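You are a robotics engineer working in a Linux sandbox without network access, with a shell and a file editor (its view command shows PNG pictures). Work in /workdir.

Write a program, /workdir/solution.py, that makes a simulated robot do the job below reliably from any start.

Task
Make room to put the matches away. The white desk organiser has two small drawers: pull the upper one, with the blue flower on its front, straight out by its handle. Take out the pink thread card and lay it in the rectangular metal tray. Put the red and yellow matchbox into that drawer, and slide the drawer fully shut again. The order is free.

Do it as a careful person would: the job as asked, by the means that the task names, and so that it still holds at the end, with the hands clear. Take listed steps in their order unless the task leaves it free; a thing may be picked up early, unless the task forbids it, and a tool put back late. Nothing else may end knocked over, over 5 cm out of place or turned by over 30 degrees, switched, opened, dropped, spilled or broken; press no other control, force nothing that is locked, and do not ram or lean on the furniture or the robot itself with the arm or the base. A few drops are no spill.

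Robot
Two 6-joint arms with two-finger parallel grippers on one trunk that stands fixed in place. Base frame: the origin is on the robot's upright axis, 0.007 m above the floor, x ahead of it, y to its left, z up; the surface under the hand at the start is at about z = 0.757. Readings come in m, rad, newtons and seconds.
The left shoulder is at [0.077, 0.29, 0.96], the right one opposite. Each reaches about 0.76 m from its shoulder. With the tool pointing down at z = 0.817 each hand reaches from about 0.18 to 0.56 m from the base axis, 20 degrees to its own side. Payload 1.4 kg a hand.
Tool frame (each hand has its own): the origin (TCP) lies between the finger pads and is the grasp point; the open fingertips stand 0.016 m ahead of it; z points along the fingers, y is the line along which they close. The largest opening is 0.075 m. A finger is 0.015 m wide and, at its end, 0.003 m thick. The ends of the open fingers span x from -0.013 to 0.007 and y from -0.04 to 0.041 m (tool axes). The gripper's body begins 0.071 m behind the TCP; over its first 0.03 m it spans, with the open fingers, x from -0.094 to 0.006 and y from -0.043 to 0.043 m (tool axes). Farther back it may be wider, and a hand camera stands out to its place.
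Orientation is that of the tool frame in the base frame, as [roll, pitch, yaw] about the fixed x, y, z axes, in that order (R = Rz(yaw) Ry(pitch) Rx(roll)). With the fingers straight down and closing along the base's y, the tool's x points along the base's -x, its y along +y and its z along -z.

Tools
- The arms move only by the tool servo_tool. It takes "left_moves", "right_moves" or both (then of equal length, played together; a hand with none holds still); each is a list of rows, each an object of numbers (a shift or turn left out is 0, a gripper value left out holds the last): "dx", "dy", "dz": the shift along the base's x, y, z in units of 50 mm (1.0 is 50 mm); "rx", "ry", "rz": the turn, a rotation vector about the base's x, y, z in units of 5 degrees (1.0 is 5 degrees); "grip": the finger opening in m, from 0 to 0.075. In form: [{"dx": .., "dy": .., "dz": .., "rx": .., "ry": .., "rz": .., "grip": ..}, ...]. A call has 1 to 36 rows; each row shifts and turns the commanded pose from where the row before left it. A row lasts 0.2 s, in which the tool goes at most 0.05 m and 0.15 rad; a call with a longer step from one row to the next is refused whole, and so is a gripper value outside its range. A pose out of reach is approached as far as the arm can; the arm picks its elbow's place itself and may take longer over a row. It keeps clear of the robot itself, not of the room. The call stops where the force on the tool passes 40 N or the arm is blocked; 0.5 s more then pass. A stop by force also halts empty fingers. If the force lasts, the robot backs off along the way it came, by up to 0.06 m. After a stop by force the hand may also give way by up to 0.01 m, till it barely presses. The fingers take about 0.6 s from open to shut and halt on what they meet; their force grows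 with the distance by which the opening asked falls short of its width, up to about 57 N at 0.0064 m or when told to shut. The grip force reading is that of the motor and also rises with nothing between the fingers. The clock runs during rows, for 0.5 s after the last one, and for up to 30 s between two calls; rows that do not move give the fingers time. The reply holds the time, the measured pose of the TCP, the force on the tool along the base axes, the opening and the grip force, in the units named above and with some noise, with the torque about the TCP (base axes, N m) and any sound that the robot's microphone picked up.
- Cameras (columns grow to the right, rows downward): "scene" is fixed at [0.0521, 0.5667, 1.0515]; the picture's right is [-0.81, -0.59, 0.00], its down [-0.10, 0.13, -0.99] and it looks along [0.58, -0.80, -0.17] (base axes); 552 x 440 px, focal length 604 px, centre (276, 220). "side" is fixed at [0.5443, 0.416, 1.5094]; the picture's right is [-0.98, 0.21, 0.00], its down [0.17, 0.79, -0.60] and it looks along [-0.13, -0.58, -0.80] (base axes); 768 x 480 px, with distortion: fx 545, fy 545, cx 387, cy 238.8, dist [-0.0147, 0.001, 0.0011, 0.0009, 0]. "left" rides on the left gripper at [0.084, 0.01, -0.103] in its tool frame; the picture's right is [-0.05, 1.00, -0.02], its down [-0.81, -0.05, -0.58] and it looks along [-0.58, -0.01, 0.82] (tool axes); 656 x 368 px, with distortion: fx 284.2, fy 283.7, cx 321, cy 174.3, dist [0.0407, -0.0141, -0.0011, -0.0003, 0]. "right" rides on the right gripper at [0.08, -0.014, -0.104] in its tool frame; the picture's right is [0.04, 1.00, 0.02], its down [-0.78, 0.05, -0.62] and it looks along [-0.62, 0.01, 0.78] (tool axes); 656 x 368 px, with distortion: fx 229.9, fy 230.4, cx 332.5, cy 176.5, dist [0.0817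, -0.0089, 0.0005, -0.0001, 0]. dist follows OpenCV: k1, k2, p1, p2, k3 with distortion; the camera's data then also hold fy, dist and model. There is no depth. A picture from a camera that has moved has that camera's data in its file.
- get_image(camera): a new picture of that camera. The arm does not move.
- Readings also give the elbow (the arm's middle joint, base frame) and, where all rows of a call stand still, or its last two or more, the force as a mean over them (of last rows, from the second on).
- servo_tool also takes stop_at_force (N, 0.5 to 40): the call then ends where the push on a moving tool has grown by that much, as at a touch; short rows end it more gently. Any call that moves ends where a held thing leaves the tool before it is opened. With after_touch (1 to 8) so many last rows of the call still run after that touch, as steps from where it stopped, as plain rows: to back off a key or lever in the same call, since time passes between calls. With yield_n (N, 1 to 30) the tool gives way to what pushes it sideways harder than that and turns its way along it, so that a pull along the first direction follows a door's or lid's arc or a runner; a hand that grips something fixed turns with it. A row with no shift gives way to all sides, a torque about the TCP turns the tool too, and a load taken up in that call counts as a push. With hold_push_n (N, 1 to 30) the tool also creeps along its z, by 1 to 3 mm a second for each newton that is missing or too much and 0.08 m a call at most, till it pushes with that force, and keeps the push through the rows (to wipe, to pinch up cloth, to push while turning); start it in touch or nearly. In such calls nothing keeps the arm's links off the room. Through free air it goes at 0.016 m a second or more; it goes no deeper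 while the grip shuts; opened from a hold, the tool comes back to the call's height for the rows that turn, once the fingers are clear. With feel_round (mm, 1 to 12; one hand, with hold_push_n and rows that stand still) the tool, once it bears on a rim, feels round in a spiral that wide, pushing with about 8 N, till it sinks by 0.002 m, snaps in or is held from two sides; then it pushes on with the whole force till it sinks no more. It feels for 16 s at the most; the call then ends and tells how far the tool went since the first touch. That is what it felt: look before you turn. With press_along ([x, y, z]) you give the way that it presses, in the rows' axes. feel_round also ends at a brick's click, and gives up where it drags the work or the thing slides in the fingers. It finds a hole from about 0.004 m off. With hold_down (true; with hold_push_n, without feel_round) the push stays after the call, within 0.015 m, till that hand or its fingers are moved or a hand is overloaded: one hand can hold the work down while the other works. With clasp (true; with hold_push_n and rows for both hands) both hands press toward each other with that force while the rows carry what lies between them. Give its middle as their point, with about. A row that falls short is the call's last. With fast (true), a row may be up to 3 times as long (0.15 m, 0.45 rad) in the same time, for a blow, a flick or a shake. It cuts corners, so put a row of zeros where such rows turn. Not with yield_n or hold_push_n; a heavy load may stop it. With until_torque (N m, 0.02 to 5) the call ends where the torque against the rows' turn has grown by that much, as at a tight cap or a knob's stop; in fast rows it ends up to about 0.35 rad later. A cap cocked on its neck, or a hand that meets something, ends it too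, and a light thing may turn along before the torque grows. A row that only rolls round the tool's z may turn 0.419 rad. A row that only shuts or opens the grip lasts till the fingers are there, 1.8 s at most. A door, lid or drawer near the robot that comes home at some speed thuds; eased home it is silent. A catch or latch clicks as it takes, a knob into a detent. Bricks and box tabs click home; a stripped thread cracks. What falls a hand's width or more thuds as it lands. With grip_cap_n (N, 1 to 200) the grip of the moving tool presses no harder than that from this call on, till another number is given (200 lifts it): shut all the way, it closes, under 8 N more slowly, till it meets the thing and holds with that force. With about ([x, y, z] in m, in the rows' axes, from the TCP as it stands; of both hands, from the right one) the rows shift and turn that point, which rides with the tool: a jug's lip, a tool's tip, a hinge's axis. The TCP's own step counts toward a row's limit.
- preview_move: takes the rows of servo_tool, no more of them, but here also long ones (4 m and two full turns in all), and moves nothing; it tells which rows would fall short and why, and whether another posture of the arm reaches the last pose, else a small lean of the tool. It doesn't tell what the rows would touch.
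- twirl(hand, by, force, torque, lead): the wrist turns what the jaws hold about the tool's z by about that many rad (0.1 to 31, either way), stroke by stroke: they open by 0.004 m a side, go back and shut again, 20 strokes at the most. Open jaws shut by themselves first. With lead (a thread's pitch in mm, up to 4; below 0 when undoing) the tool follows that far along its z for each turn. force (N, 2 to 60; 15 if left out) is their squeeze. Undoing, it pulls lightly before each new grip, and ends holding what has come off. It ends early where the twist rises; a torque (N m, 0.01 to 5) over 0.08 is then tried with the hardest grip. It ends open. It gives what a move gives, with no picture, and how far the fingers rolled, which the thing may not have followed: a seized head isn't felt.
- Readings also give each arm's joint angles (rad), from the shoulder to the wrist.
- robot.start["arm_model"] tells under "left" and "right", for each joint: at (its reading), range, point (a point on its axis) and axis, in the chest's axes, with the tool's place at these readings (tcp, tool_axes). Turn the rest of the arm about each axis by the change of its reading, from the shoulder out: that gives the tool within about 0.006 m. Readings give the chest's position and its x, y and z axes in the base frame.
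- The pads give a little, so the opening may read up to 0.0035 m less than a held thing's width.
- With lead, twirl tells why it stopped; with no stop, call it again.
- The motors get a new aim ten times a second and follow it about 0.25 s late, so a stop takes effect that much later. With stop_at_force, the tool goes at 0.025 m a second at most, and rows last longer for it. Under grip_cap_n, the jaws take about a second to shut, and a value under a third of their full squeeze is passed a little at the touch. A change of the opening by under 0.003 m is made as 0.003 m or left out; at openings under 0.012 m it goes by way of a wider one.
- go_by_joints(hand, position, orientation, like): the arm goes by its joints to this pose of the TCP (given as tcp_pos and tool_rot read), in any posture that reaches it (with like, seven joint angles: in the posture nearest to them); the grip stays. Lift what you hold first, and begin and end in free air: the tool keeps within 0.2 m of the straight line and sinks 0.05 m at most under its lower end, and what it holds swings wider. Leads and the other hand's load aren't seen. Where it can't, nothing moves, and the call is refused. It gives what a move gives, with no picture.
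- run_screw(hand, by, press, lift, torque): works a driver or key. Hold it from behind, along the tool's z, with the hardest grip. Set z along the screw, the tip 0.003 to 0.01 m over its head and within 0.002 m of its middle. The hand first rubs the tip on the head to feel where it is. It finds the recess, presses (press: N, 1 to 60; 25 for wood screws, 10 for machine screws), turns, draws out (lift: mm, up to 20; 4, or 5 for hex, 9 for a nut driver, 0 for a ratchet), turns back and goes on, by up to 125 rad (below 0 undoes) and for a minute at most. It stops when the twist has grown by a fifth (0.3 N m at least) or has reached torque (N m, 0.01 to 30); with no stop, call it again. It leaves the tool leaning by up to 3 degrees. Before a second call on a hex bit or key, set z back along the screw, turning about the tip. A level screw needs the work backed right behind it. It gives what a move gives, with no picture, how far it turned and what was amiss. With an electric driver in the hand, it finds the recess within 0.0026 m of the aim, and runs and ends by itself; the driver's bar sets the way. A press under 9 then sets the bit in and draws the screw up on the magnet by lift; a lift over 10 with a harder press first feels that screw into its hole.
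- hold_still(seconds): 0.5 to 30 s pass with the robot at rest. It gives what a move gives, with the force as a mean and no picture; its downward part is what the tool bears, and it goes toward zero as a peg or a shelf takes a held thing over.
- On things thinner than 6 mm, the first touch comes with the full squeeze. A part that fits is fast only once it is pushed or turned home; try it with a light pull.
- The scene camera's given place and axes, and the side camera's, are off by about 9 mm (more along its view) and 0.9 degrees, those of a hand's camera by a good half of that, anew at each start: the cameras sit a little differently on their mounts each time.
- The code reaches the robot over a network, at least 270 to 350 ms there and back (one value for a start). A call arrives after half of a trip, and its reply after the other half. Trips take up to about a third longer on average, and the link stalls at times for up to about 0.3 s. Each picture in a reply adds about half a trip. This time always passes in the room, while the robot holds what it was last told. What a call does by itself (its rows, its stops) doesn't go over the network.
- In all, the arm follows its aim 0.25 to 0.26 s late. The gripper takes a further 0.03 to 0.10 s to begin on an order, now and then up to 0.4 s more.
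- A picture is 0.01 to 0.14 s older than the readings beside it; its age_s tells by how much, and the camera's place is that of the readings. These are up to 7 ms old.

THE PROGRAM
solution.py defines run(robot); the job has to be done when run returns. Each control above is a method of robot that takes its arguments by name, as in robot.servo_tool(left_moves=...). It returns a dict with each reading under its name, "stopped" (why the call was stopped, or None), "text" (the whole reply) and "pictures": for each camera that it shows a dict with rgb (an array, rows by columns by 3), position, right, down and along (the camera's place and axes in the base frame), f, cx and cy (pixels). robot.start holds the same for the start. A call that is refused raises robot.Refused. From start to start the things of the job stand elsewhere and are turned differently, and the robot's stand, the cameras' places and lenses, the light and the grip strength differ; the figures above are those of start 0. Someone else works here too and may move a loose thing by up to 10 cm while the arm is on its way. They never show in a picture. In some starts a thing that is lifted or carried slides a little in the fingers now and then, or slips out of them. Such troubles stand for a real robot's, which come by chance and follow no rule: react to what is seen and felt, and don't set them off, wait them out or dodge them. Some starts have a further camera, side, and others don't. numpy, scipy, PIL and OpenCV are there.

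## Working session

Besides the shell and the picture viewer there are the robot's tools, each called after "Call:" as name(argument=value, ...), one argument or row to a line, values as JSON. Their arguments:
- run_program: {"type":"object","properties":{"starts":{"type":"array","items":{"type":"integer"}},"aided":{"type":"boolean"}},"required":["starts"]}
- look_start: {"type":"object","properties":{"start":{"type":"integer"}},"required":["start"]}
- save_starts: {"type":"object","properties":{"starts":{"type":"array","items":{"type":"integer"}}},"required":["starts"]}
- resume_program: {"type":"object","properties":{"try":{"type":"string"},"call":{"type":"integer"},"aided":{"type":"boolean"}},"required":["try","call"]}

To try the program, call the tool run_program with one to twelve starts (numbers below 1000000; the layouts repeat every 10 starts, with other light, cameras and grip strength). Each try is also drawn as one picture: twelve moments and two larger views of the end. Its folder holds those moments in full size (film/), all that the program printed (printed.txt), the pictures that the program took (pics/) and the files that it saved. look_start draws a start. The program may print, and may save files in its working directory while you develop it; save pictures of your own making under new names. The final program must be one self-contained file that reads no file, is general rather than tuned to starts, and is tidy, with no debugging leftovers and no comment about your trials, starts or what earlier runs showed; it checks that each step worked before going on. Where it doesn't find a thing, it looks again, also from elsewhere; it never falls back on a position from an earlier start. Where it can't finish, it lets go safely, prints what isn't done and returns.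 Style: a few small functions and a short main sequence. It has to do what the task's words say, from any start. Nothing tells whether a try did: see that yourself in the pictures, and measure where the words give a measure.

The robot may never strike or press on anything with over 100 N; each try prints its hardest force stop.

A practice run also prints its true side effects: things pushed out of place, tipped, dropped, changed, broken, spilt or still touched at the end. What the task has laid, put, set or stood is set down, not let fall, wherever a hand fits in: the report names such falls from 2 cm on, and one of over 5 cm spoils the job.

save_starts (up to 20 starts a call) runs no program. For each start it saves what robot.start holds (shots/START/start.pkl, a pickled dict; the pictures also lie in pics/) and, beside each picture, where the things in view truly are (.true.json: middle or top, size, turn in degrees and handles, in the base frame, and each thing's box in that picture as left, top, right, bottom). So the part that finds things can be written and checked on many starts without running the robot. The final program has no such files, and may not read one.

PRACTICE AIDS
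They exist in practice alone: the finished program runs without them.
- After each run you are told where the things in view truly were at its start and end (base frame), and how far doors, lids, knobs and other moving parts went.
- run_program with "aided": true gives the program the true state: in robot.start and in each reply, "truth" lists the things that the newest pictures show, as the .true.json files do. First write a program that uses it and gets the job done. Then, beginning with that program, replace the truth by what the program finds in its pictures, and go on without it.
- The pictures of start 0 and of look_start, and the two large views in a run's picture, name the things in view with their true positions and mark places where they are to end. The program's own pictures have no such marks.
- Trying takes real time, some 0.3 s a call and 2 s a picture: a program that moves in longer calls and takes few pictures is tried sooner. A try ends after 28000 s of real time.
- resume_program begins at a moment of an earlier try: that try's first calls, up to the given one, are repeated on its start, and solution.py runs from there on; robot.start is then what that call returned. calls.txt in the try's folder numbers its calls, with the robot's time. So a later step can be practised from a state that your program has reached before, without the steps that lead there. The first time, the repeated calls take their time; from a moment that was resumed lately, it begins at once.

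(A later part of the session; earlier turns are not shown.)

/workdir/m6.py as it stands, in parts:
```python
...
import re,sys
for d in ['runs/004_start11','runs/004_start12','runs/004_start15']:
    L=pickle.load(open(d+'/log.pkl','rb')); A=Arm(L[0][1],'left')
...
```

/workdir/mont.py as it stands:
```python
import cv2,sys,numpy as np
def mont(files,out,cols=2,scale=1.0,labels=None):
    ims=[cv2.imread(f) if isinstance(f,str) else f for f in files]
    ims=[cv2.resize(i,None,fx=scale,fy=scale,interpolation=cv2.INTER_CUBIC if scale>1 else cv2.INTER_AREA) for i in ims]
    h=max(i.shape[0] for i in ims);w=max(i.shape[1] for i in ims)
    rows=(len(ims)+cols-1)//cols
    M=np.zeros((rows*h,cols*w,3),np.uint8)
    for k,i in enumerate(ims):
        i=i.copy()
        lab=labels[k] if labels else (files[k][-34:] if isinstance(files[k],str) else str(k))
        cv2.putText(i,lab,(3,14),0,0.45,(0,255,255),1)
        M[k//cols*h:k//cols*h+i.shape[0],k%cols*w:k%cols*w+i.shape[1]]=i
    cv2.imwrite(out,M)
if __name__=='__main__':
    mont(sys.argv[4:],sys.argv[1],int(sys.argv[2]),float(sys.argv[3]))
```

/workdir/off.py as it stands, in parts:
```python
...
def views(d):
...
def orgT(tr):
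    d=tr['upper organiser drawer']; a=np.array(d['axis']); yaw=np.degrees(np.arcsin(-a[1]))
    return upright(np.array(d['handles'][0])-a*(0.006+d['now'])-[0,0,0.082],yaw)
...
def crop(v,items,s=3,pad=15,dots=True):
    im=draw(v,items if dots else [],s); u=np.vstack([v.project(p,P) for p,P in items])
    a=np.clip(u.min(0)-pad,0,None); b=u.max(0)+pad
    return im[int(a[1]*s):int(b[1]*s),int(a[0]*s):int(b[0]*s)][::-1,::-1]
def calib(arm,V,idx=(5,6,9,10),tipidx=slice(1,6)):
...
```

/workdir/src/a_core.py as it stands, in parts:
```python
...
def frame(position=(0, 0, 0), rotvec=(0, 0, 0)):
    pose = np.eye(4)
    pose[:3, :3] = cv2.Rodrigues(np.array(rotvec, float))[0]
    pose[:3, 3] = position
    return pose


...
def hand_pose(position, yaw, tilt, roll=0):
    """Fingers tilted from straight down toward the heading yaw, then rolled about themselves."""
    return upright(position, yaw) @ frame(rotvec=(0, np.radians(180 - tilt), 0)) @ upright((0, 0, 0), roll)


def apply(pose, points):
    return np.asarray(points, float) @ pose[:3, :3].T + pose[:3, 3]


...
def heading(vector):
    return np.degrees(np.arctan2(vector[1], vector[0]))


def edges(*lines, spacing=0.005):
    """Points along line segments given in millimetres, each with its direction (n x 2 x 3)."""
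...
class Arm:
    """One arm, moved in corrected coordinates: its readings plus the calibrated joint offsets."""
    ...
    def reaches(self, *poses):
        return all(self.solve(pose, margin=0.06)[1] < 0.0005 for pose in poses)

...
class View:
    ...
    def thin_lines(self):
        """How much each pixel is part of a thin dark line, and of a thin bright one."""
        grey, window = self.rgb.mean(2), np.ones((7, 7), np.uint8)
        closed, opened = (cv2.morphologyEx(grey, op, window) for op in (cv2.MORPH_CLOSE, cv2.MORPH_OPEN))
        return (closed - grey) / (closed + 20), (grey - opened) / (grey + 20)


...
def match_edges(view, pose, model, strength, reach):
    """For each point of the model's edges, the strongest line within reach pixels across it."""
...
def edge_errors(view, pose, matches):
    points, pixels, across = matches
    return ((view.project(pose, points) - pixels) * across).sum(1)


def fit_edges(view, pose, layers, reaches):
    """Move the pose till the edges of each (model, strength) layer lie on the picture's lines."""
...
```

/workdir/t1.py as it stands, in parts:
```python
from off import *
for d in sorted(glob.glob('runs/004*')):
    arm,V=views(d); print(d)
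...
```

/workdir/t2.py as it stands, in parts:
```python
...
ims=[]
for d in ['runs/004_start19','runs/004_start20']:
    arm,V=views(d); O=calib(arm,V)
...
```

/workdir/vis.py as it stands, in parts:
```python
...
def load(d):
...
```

Call:
run_program(
  starts=[11,12],
  aided=true,
)

```text
start 11: the program ran to its end; ended at 63 s after 53 calls; force stops 0; side effects: organiser was pushed out of place; organiser is still touched; picture: runs/005_start11/film.png
truly, at the start (base frame, m): upper organiser drawer middle [0.626, 0.163, 0.819], slid to 0.0 (shut 0.0, open 0.085); pink thread card middle [0.619, 0.156, 0.818], turned -78.0 degrees; candle tray top [0.463, -0.059, 0.764], turned 1.0 degrees; matchbox middle [0.453, 0.159, 0.77], turned -131.0 degrees; foil mould middle [0.387, 0.298, 0.763], turned -64.0 degrees; foil mould middle [0.269, 0.313, 0.763], turned 95.0 degrees; foil mould middle [0.362, 0.359, 0.763], turned -124.0 degrees; foil mould middle [0.438, 0.337, 0.763], turned 137.0 degrees; cooling tray middle [0.463, -0.059, 0.768], turned 1.0 degrees; tabbed wick middle [0.51, 0.302, 0.762], turned 153.0 degrees; foil mould middle [0.459, 0.374, 0.763], turned 18.0 degrees; tabbed wick middle [0.524, 0.3, 0.763], turned -9.0 degrees; foil mould middle [0.384, 0.43, 0.763], turned -70.0 degrees; tabbed wick middle [0.518, 0.311, 0.762], turned 40.0 degrees; foil mould middle [0.428, 0.415, 0.763], turned 54.0 degrees; tabbed wick middle [0.512, 0.341, 0.77], turned -5.0 degrees
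truly, at the end (base frame, m): upper organiser drawer middle [0.568, 0.169, 0.819], slid to 0.0002 (shut 0.0, open 0.085); pink thread card middle [0.56, 0.162, 0.818], turned -79.0 degrees; candle tray top [0.414, -0.058, 0.764], turned 1.0 degrees; matchbox middle [0.453, 0.159, 0.77], turned -131.0 degrees; upper organiser drawer top [0.574, 0.169, 0.81], turned -90.0 degrees; flower snow globe middle [0.558, 0.165, 0.91], turned -91.0 degrees; eraser middle [0.561, 0.182, 0.774], turned -99.0 degrees; lower organiser drawer middle [0.568, 0.169, 0.776], slid to 0.0 (shut 0.0, open 0.085); desk organiser middle [0.578, 0.085, 0.819], turned -90.0 degrees; putty tube middle [0.646, 0.265, 0.916], turned -1.0 degrees; epoxy sachet middle [0.633, 0.287, 0.91], turned -2.0 degrees; clear card case middle [0.602, 0.033, 0.815], turned -91.0 degrees; super glue tube middle [0.62, 0.308, 0.914], turned -3.0 degrees; tabbed wick middle [0.524, 0.3, 0.763], turned -9.0 degrees; paper clip box middle [0.552, 0.031, 0.774], turned -90.0 degrees; tabbed wick middle [0.51, 0.302, 0.762], turned 153.0 degrees
truly, parts that move: upper organiser drawer slides from 0 (shut) to 85 (open) mm: 0 at the start, 0 to 0.2 on the way, 0.2 at the end; lower organiser drawer slides from 0 (shut) to 85 (open) mm: 0 at the start, 0 to 0 on the way, 0 at the end

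start 12: the program ran to its end; ended at 57 s after 47 calls; force stops 0; side effects: organiser was pushed out of place; organiser is still touched; picture: runs/005_start12/film.png
truly, at the start (base frame, m): upper organiser drawer middle [0.626, 0.283, 0.83], slid to 0.0 (shut 0.0, open 0.085); pink thread card middle [0.62, 0.275, 0.829], turned -72.0 degrees; candle tray top [0.342, -0.023, 0.776], turned 135.0 degrees; matchbox middle [0.424, 0.167, 0.782], turned 161.0 degrees; cooling tray middle [0.342, -0.023, 0.78], turned 135.0 degrees; foil mould middle [0.276, 0.354, 0.775], turned 52.0 degrees; foil mould middle [0.378, 0.366, 0.775], turned -70.0 degrees; foil mould middle [0.327, 0.443, 0.775], turned -162.0 degrees; foil mould middle [0.422, 0.431, 0.775], turned 146.0 degrees; tabbed wick middle [0.485, 0.417, 0.773], turned 160.0 degrees; foil mould middle [0.426, 0.482, 0.775], turned 25.0 degrees; tabbed wick middle [0.499, 0.417, 0.775], turned -3.0 degrees; foil mould middle [0.345, 0.529, 0.775], turned -63.0 degrees; tabbed wick middle [0.491, 0.426, 0.773], turned 47.0 degrees; foil mould middle [0.39, 0.519, 0.775], turned 61.0 degrees; tabbed wick middle [0.482, 0.455, 0.782], turned 2.0 degrees
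truly, at the end (base frame, m): upper organiser drawer middle [0.567, 0.276, 0.83], slid to 0.0002 (shut 0.0, open 0.085); pink thread card middle [0.56, 0.269, 0.829], turned -74.0 degrees; candle tray top [0.342, -0.023, 0.776], turned 135.0 degrees; matchbox middle [0.424, 0.167, 0.782], turned 161.0 degrees; upper organiser drawer top [0.573, 0.277, 0.821], turned -86.0 degrees; flower snow globe middle [0.558, 0.272, 0.922], turned -86.0 degrees; eraser middle [0.56, 0.289, 0.786], turned -95.0 degrees; lower organiser drawer middle [0.567, 0.276, 0.787], slid to 0.0 (shut 0.0, open 0.085); desk organiser middle [0.583, 0.194, 0.831], turned -86.0 degrees; putty tube middle [0.624, 0.397, 0.927], turned 6.0 degrees; epoxy sachet middle [0.608, 0.417, 0.922], turned 5.0 degrees; clear card case middle [0.611, 0.143, 0.827], turned -86.0 degrees; super glue tube middle [0.593, 0.436, 0.926], turned 4.0 degrees; paper clip box middle [0.561, 0.138, 0.786], turned -86.0 degrees; tabbed wick middle [0.499, 0.417, 0.775], turned -3.0 degrees; tabbed wick middle [0.485, 0.417, 0.773], turned 160.0 degrees
truly, parts that move: upper organiser drawer slides from 0 (shut) to 85 (open) mm: 0 at the start, 0 to 0.2 on the way, 0.2 at the end; lower organiser drawer slides from 0 (shut) to 85 (open) mm: 0 at the start, 0 to 0 on the way, 0 at the end
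```

```bash
cd /workdir; cat runs/005_start11/say.txt | cut -c1-170; grep -v PIC runs/005_start12/say.txt | tail -16 | cut -c1-170
```

```text
1 move t4 n 15 P [ 219.8 -450.7  997.9] lag [0.2 0.7 2.1] F [-2.3  3.8 -1.9] g 0.075 0.1 
2 PIC 1 survey drawer 0.0
3 survey/move t6 n 6 P [400.6 170.8 938.1] lag [-0.6 -0.8  1.9] F [ 6.1 -0.7  2.5] g 0.075 0.0 
4 PIC 2 survey drawer 0.0
5 survey/move t9 n 3 P [456.3 160.3 912.8] lag [ 4.6 -0.8  0.3] F [-7.   2.3 -1.6] g 0.075 0.1 
6 PIC 3 survey drawer 0.0
7 survey/move t11 n 2 P [462.4 167.7 872.9] lag [-1.2  1.8 -4.8] F [ 2.1 -1.8  2.1] g 0.075 0.0 
8 PIC 4 survey drawer 0.0
9 survey/move t14 n 7 P [461.4 160.5 888.8] lag [-0.5 -1.   4.3] F [ 2.1 -2.8 -1.1] g 0.075 0.0 
10 PIC 5 survey drawer 0.0
11 survey/move t16 n 7 P [471.4 150.4 870.5] lag [-0.7 -1.1 -2.4] F [-1.2  1.5  1.8] g 0.075 0.1 
12 PIC 6 survey drawer 0.0
fit 0.7352941176470589
CAL O [0.5856 0.1652 0.7592] -0.8 dq [-0.  -0.  -0.  -1.4  1.2 -0.5] mount [ 0.9 -1.7  2.1 -0.1  0.  -0. ] [0.26]
fit 0.6813725490196079
CAL O [0.5852 0.1672 0.759 ] -0.7 dq [-0.  -0.  -0.  -1.3  1.5 -0.2] mount [ 0.8 -1.4  2.  -0.1  0.  -0. ] [0.27, 0.39]
fit 0.7598039215686274
CAL O [0.5857 0.1682 0.7602] -0.4 dq [-0.  -0.1  0.1 -1.8  2.   0.1] mount [ 1.7  0.4  1.2  0.7 -0.3 -0.2] [0.31, 0.41, 0.43]
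fit 0.8823529411764706
CAL O [0.5827 0.1673 0.7591] -0.2 dq [ 0.  -0.2  0.1 -1.4  1.5  0.1] mount [ 0.5  0.1  0.4  0.6  0.1 -0.1] [0.34, 0.44, 0.44, 0.36]
handle 20 80
13 move t19 n 3 P [-55.1 -12.1  87.1] lag [ 3.1  1.8 -2.4] F [-4.   1.8  5.1] g 0.0301 0.0 
14 move t20 n 1 P [-34.4 -10.6  90.8] lag [ 2.3  0.5 -6.2] F [-3.8  1.5  2.8] g 0.0301 0.1 
15 trim t21 n 1 P [-32.6 -11.3  83.7] lag [ 2.5  1.4 -4.1] F [-3.8  2.   2.9] g 0.0301 0.0 
16 trim t22 n 1 P [-32.1  -9.9  82.8] lag [ 2.5  0.8 -2.5] F [-2.5  0.9  0.8] g 0.0301 0.2 
17 trim t24 n 1 P [-31.7  -9.5  83.3] lag [ 2.2  0.2 -1.5] F [ 1.1 -0.2 -1.4] g 0.0301 0.1 
18 trim t25 n 1 P [-31.4  -9.4  83. ] lag [ 1.7 -0.5 -0.2] F [-1.8  1.3  0.8] g 0.0301 0.1 
19 trim t26 n 1 P [-30.7 -10.6  83.3] lag [0.5 0.  0.8] F [-0.6 -0.2  0.1] g 0.0301 0.1 
20 trim t27 n 1 P [-31.3 -11.3  83.6] lag [0.1 1.  1.5] F [-1.3  0.9  2.4] g 0.0301 0.0 
21 PIC 7  drawer 0.0
22 move t29 n 3 P [-15.7 -10.6  90.2] lag [ 1.6  0.5 -5.7] F [-7.5  2.3  5.4] g 0.0301 0.5 
23 trim t30 n 1 P [-13.2 -10.7  88.9] lag [ 0.5  0.8 -8.9] F [-3.3 -0.8  2.5] g 0.0301 0.1 
24 trim t31 n 1 P [-13.4 -11.2  86.6] lag [  0.1   1.7 -10. ] F [-2.5  0.6  2.5] g 0.0304 0.1 
25 trim t32 n 1 P [-13.5 -11.3  85.4] lag [ -0.3   2.5 -10.4] F [-2.8  0.5  2.9] g 0.0304 0.6 
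26 trim t33 n 1 P [-13.5 -10.9  83.7] lag [-0.6  3.  -9.2] F [ 0.1 -1.9 -0.2] g 0.0301 0.4 
27 trim t34 n 1 P [-13.4 -11.   82.7] lag [-1.1  3.7 -7.5] F [-0.5 -1.   1.3] g 0.0301 0.0 
28 trim t35 n 1 P [-14.2  -8.7  81.3] lag [-0.8  2.  -4.5] F [ 0.2 -1.5  1.7] g 0.0301 0.0 
29 PIC 8  drawer 0.0
30  t38 n 1 P [-13.2  -8.5  84.7] lag [-1.9  1.9 -8. ] F [-0.2 -0.6  0.9] g 0.0039 29.2 
31 PIC 9  drawer 0.0
32  t40 n 4 P [-27.7  -7.6  84.8] lag [-7.4  0.9 -8.1] F [ 3.8 -0.1 -0.8] g 0.0039 29.2 
33 PIC 10  drawer 0.0
34  t43 n 4 P [-47.3  -6.5  84.7] lag [-7.8 -0.2 -8.1] F [ 6.8 -1.4 -0.1] g 0.0039 29.3 
35 PIC 11  drawer 0.0001
36  t45 n 4 P [-68.9  -5.8  84.4] lag [-6.2 -0.9 -8. ] F [ 5.3 -0.8 -0.1] g 0.0039 28.6 
37 PIC 12  drawer 0.0002
38  t47 n 4 P [-88.7  -5.6  84.2] lag [-6.4 -1.2 -7.8] F [ 4.3 -0.5 -0.4] g 0.0039 29.7 
39 PIC 13  drawer 0.0002
40  t49 n 1 P [-91.6  -6.2  81.1] lag [-3.4 -0.7 -4.7] F [ 2.1  0.2 -0.5] g 0.0299 0.1 
41 PIC 14  drawer 0.0002
42 move t50 n 2 P [-125.6   -8.8   80.8] lag [-1.3 -1.4  3.8] F [ 4.1 -1.9 -4. ] g 0.0299 0.1 
43 PIC 15  drawer 0.0002
44 move t54 n 8 P [-132.5    0.4  154.8] lag [ 2.6 -0.5  5.1] F [-1.4  1.4 -2.6] g 0.0745 0.0 
45 PIC 16  drawer 0.0002
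46 move t56 n 8 P [-131.2    0.2  182. ] lag [ 1.1 -0.2 -2. ] F [-3.6  1.4 -2.4] g 0.0745 0.1 
47 PIC 17  drawer 0.0002
48 move t58 n 3 P [-102.2    0.2  153.3] lag [ 2.2 -0.2 -3.3] F [-12.7   4.8  -2.5] g 0.0745 0.1 
49 PIC 18  drawer 0.0002
50 move t60 n 3 P [-80.2   2.2 145.6] lag [ 0.2 -2.2  4.3] F [ 7.8 -2.5  0.5] g 0.0745 0.0 
51 PIC 19  drawer 0.0002
52 move t62 n 2 P [-60.8   2.3 135.6] lag [ 0.8 -2.2 -5.7] F [ 5.7 -1.8  3.2] g 0.0745 0.1 
53 PIC 20  drawer 0.0002
19 move t26 n 3 P [-15.9  -9.5  90.6] lag [ 2.1 -0.6 -5.9] F [-4.8  1.9  2.4] g 0.03 0.1 
20 trim t27 n 1 P [-14.4 -10.   87.7] lag [ 2.2 -0.6 -7.7] F [-3.3 -0.2  4. ] g 0.03 0.5 
21 trim t28 n 1 P [-14.3 -10.4  86. ] lag [ 2.3 -0.4 -8.6] F [-3.2  0.5  3.9] g 0.03 0.5 
22 trim t29 n 1 P [-14.  -10.4  84.8] lag [ 2.1 -0.2 -8.6] F [-3.6  0.1  2.3] g 0.03 0.6 
24  t32 n 1 P [-13.2  -9.9  83.1] lag [ 1.2 -0.8 -6.9] F [-1.5 -0.2  1. ] g 0.0042 29.6 
26  t34 n 4 P [-26.9 -11.2  82.5] lag [-5.1  0.  -6.1] F [4.5 0.2 0.7] g 0.0042 28.8 
28  t37 n 4 P [-46.  -11.5  82.3] lag [-6.   0.3 -5.7] F [ 5.2 -0.3 -0.4] g 0.0042 28.6 
30  t39 n 4 P [-68.1 -11.5  82.3] lag [-4.   0.7 -5.5] F [ 3.7 -0.3  0. ] g 0.0042 28.6 
32  t41 n 4 P [-87.5 -10.9  82.1] lag [-4.8  0.3 -5.1] F [ 2.8 -0.2 -0.7] g 0.0042 28.5 
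34  t43 n 1 P [-89.4  -9.9  80.7] lag [-2.9 -0.5 -3.7] F [ 1.4 -0.2 -1.4] g 0.03 0.1 
36 move t44 n 2 P [-127.8   -9.2   79.5] lag [ 0.7 -0.9  5. ] F [ 1.5  0.4 -2.6] g 0.03 0.0 
38 move t47 n 7 P [-134.3    0.6  156.1] lag [ 4.3 -0.1  4. ] F [-0.9 -0.8 -3.6] g 0.0749 0.2 
40 move t50 n 7 P [-130.9    0.8  181. ] lag [ 1.  -0.7 -1.2] F [-6.1  0.5 -3.3] g 0.0749 0.1 
42 move t52 n 3 P [-101.7    1.2  150.5] lag [ 1.7 -1.  -0.8] F [-2.9  0.7 -0.4] g 0.0749 0.0 
44 move t54 n 3 P [-81.6   0.6 147.5] lag [ 1.6 -0.5  2.8] F [3.3 1.4 0. ] g 0.0749 0.0 
46 move t56 n 2 P [-63.9   0.3 133.3] lag [ 3.9 -0.1 -3.2] F [ 4.8 -0.8  4.3] g 0.0749 0.1 
```

View /workdir/runs/005_start11/film.png

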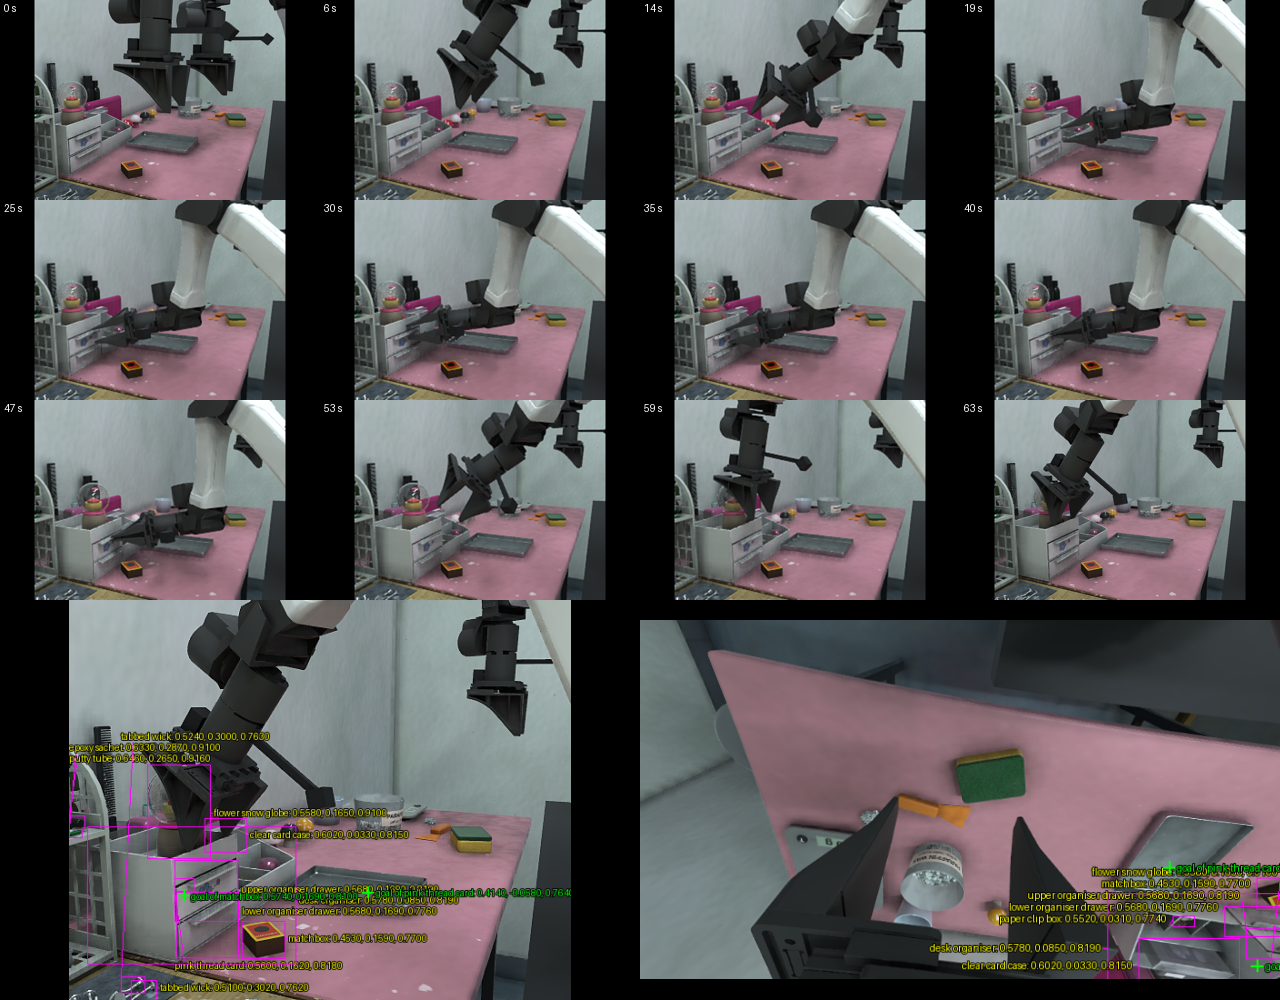

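```bash
cd /workdir; cat > t3.py <<'E'
from off import *
import json
LAY={}
for s in range(20):
    st=pickle.load(open(f'shots/{s}/start.pkl','rb')); tr={}
    for f in glob.glob(f'shots/{s}/**/*.true.json',recursive=True):
        j=json.load(open(f)); j=j if isinstance(j,list) else j['things']
        for t in j:
            if 'centre' in t: tr[t['name']]=t
    for d in glob.glob(f'runs/00[234]_start{s}'):
        tr={**views(d)[1][0].tr,**tr}
    if 'upper organiser drawer' in tr: LAY[s]=(orgT(tr),tr)
pickle.dump(LAY,open('lay.pkl','wb'))
arm=Arm(types.SimpleNamespace(start=st),'right')
print(arm.points,arm.limits,arm.home,arm.home_tool[:3,3])
for s in sorted(LAY,key=lambda s:(s%10,s)):
    O,tr=LAY[s]; row=[]
    for P in ((.055,-.09,.066),(.055,-.13,.066),(.055,-.17,.066),(.06,-.064,.118)):
        p=apply(O,P); yaw=heading(p-arm.points[0])
        row.append((round(float(norm((p-arm.points[0])[:2])),2),next((t for t in range(0,95,5) if arm.reaches(hand_pose(p,yaw,t)@frame((-.0055,0,-.015)))),None)))
    g=lambda n:(apply(inv(O),tr[n]['centre'])[:2]*1000).round() if n in tr else None
    print(s,O[:3,3].round(3),round(heading(O[:,0])),round(yaw),row,g('matchbox'),g('cooling tray'))
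E
python3 t3.py
cat > t4.py <<'E'
from off import *
ims=[]
for d in ['runs/004_start20','runs/004_start11','runs/004_start13','runs/004_start15']:
    arm,V=views(d); O=calib(arm,V)
    for i,s in ((12,3.2),):
        P=edges(((55,-65,66),(55,-230,66)),((0,-65,41),(0,-232,41)),((120,-232,90),(120,-65,90)),((0,-232,0),(0,65,0)),((0,65,118),(0,-65,118)),spacing=.01)[:,0]
        ims.append(crop(V[i],[(O,P)],s))
mont(ims,'v/a.png',2,1)
E
python3 t4.py
```

```text
[[ 0.06   -0.3     0.9191]
 [ 0.0737 -0.2854  0.96  ]
 [ 0.1419 -0.2131  1.2046]
 [ 0.3147 -0.0296  1.1952]
 [ 0.342  -0.0008  1.1213]
 [ 0.3148 -0.0293  1.0859]] [[-2.5831  3.0194]
 [-1.5359  2.0595]
 [ 0.0349  3.0543]
 [-1.5359  1.5359]
 [ 0.0349  3.1067]
 [-2.0595  2.0595]] [0.8151 0.3861 1.4621 1.2912 1.5657 0.8123] [ 0.2705 -0.0288  0.955 ]
0 [0.615 0.103 0.757] -6 29 [(0.67, 45), (0.65, 40), (0.63, 40), (0.69, 55)] [-105. -103.] [-163. -333.]
10 [0.615 0.103 0.76 ] -6 29 [(0.67, 45), (0.65, 40), (0.63, 40), (0.69, 55)] [-105. -103.] [-163. -333.]
1 [0.576 0.163 0.756] 0 35 [(0.68, 50), (0.66, 45), (0.64, 40), (0.7, 55)] [-123.   -4.] [-113. -222.]
11 [0.576 0.163 0.76 ] 0 35 [(0.68, 50), (0.66, 45), (0.64, 40), (0.7, 55)] [-123.   -4.] [-113. -222.]
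2 [0.576 0.278 0.771] 6 42 [(0.76, 75), (0.74, 65), (0.72, 60), (0.78, 85)] [-162.  -95.] [-263. -276.]
12 [0.576 0.278 0.772] 6 42 [(0.76, 75), (0.74, 65), (0.72, 60), (0.78, 85)] [-162.  -95.] [-263. -276.]
3 [0.6   0.14  0.769] 4 32 [(0.7, 55), (0.68, 50), (0.67, 45), (0.71, 60)] [-317. -156.] [-137. -318.]
13 [0.6   0.14  0.761] 4 32 [(0.7, 55), (0.68, 50), (0.67, 45), (0.71, 60)] [-317. -156.] [-137. -318.]
4 [0.582 0.217 0.764] 4 38 [(0.73, 60), (0.7, 55), (0.69, 50), (0.74, 70)] [-140.  -38.] [-163. -278.]
14 [0.582 0.218 0.763] 4 38 [(0.73, 60), (0.71, 55), (0.69, 50), (0.74, 70)] [-140.  -39.] [-163. -279.]
5 [0.594 0.195 0.772] -3 36 [(0.71, 55), (0.68, 50), (0.66, 45), (0.73, 65)] [-280.  -30.] [-277. -265.]
15 [0.594 0.195 0.759] -3 36 [(0.71, 55), (0.68, 50), (0.66, 45), (0.73, 65)] [-280.  -30.] [-277. -265.]
6 [0.573 0.209 0.766] 6 38 [(0.72, 60), (0.7, 55), (0.68, 50), (0.73, 65)] [-258.  -13.] [-169. -230.]
16 [0.573 0.209 0.756] 6 38 [(0.72, 60), (0.7, 50), (0.68, 50), (0.73, 65)] [-258.  -13.] [-169. -230.]
7 [0.61  0.172 0.772] 1 34 [(0.72, 60), (0.7, 55), (0.68, 50), (0.74, 65)] [-230.   22.] [-259. -231.]
17 [0.61  0.172 0.769] 1 34 [(0.72, 60), (0.7, 55), (0.68, 50), (0.74, 65)] [-230.   22.] [-259. -231.]
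8 [0.55  0.232 0.772] 4 40 [(0.71, 55), (0.69, 50), (0.67, 45), (0.73, 65)] [-187.   -0.] [-247. -274.]
18 [0.55  0.232 0.763] 4 40 [(0.71, 55), (0.69, 50), (0.67, 45), (0.73, 65)] [-187.   -0.] [-247. -274.]
9 [0.62  0.212 0.77 ] 1 36 [(0.75, 70), (0.73, 60), (0.71, 55), (0.77, 75)] [-300.  -18.] [-139. -151.]
19 [0.62  0.212 0.762] 1 36 [(0.75, 70), (0.73, 60), (0.71, 55), (0.77, 75)] [-300.  -18.] [-139. -151.]
```

View /workdir/v/a.png

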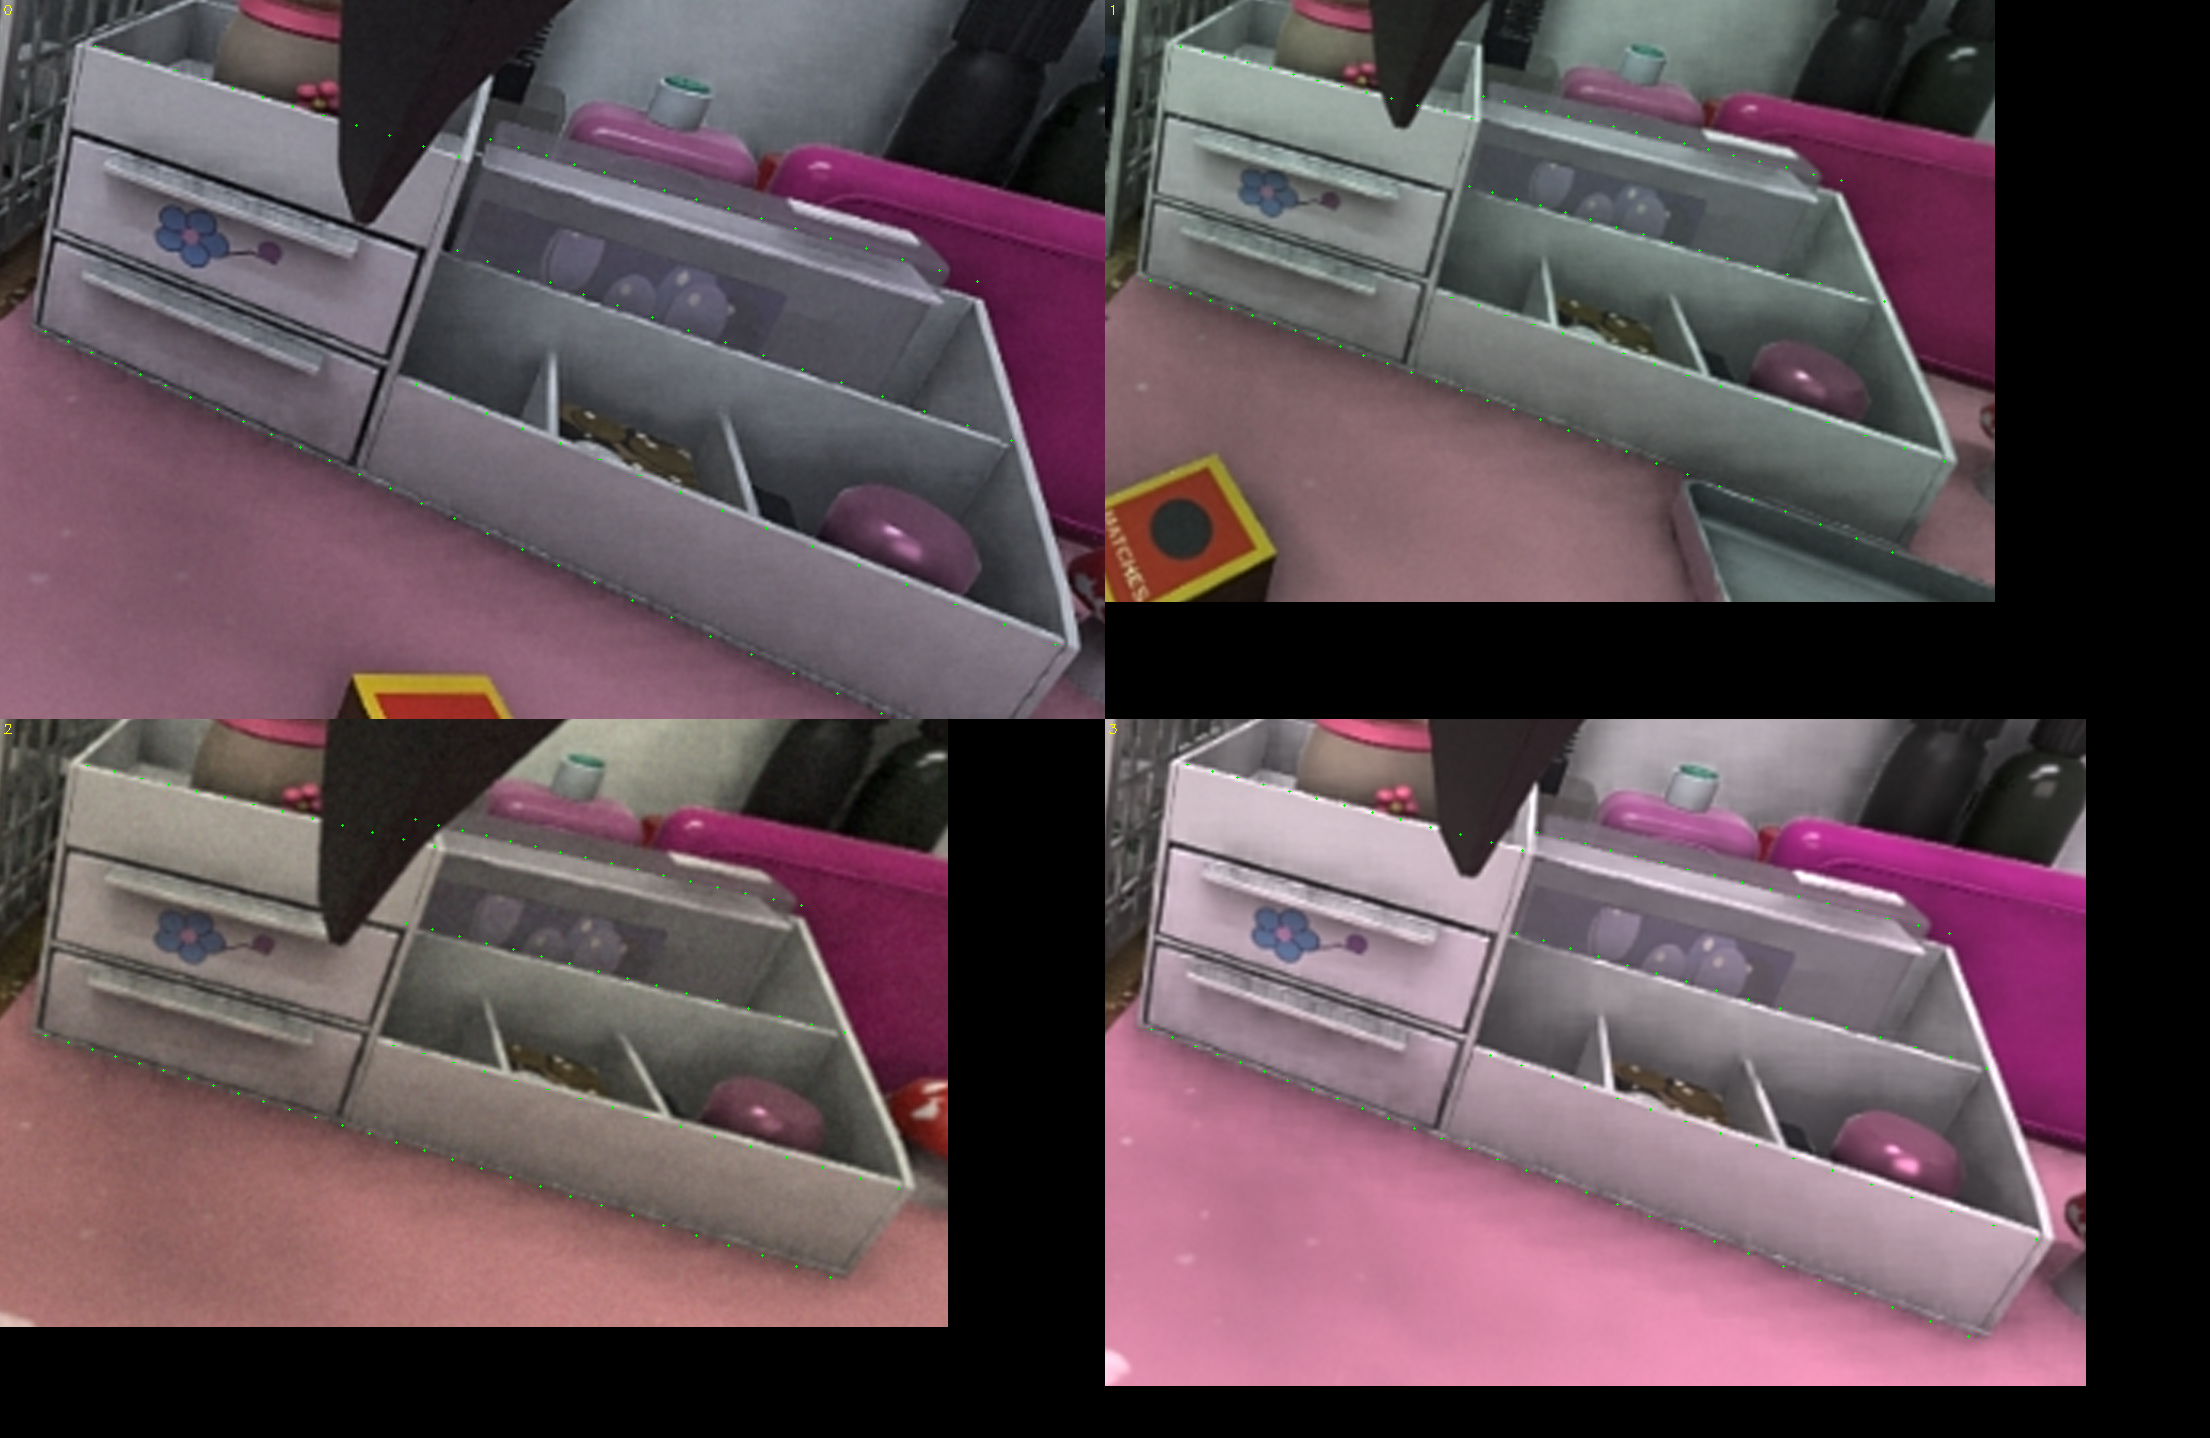

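```bash
cd /workdir; cat > t5.py <<'E'
from off import *
# bundle-fit the model lines
LINES={'gapL':('d',(0,61.5,4),(0,61.5,85)),'gapR':('d',(0,-61.5,4),(0,-61.5,85)),'gapB':('d',(0,60,2.5),(0,-60,2.5)),'gapM':('d',(0,60,43.3),(0,-60,43.3)),'gapT':('d',(0,60,86),(0,-60,86)),
'top':('b',(1.2,62,118),(1.2,-62,118)),'low':('b',(1.2,-68,41),(1.2,-228,41)),'topR':('b',(5,-63.7,118),(115,-63.7,118)),'topL':('b',(5,63.7,118),(115,63.7,118)),
'mid':('b',(55,-80,64.5),(55,-226,64.5)),'end':('b',(4,-230.7,42.5),(116,-230.7,84)),'d1':('b',(6,-113,39),(50,-113,39)),'d2':('b',(6,-164,39),(50,-164,39)),
'hU':('b',(-12,40,83),(-12,-40,83)),'hL':('b',(-12,40,40),(-12,-40,40))}
VV=[]
for d in sorted(glob.glob('runs/004*')):
    arm,V=views(d); O=calib(arm,V,(5,8,9,10))
    for i in (3,4,5,6,7,8,9,10,12,13):
        dk,br=V[i].thin_lines(); VV.append([V[i],O,{'d':dk/.08,'b':br/.05}])
L={k:np.array(v[1:],float) for k,v in LINES.items()}
for it in range(4):
    use=[k for k in L if it>0 or k.startswith(('gap','top','low'))]
    for w in VV:
        v,O,m=w; q,P,_=fit_edges(v,O,[(edges(L[k]),m[LINES[k][0]]) for k in use],(3,2,2)); w[1]=P
    for k in L:
        ms=[(v,O,match_edges(v,O,edges(L[k]),m[LINES[k][0]],4 if it==0 else 2)) for v,O,m in VV]
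        a,b=L[k]/1000
        def f(x):
            out=[]
            for v,O,(P,u,n) in ms:
                t=((P-a)@(b-a)/norm(b-a)**2)[:,None]; out.append(edge_errors(v,O,(P+(x[:3]+(t-.5)*x[3:])/1000,u,n)))
            return np.concatenate(out+[x[:3]*.3,x[3:]*(.3 if k=='end' else 100)])
        r=least_squares(f,np.zeros(6),loss='soft_l1',f_scale=.4)
        new=L[k]+r.x[:3]+np.outer([-.5,.5],r.x[3:])
        if not k.startswith(('gap','top')): L[k]=new
        if it==3: print(k,new.round(1).tolist(),'found %.2f'%((abs(r.fun)<.7).sum()/len(VV)/len(edges(L[k]))))
E
python3 t5.py
```

```text
gapL [[0.0, 61.4, 4.0], [0.0, 61.4, 85.0]] found 0.77
gapR [[0.1, -61.4, 4.0], [0.1, -61.4, 85.0]] found 0.87
gapB [[-6.1, 59.7, 6.8], [-6.1, -60.3, 6.8]] found 0.47
gapM [[0.7, 60.2, 42.7], [0.7, -59.8, 42.7]] found 0.95
gapT [[-0.1, 59.9, 86.3], [-0.1, -60.1, 86.3]] found 0.97
top [[0.6, 61.8, 117.7], [0.6, -62.2, 117.7]] found 0.48
low [[1.7, -67.9, 40.5], [1.7, -227.9, 40.5]] found 0.82
topR [[5.0, -63.7, 118.1], [115.0, -63.7, 118.1]] found 0.79
topL [[5.0, 63.8, 118.0], [115.0, 63.8, 118.0]] found 0.67
mid [[63.8, -78.9, 59.8], [63.8, -224.9, 59.9]] found 0.66
end [[3.4, -232.2, 43.7], [116.0, -232.5, 82.2]] found 0.79
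d1 [[6.0, -112.2, 39.5], [50.0, -112.2, 39.5]] found 0.82
d2 [[6.0, -164.6, 39.2], [50.0, -164.6, 39.2]] found 0.81
hU [[-12.6, 41.6, 84.2], [-12.6, -38.4, 84.2]] found 0.95
hL [[-10.7, 40.5, 39.6], [-10.7, -39.5, 39.6]] found 1.00
```

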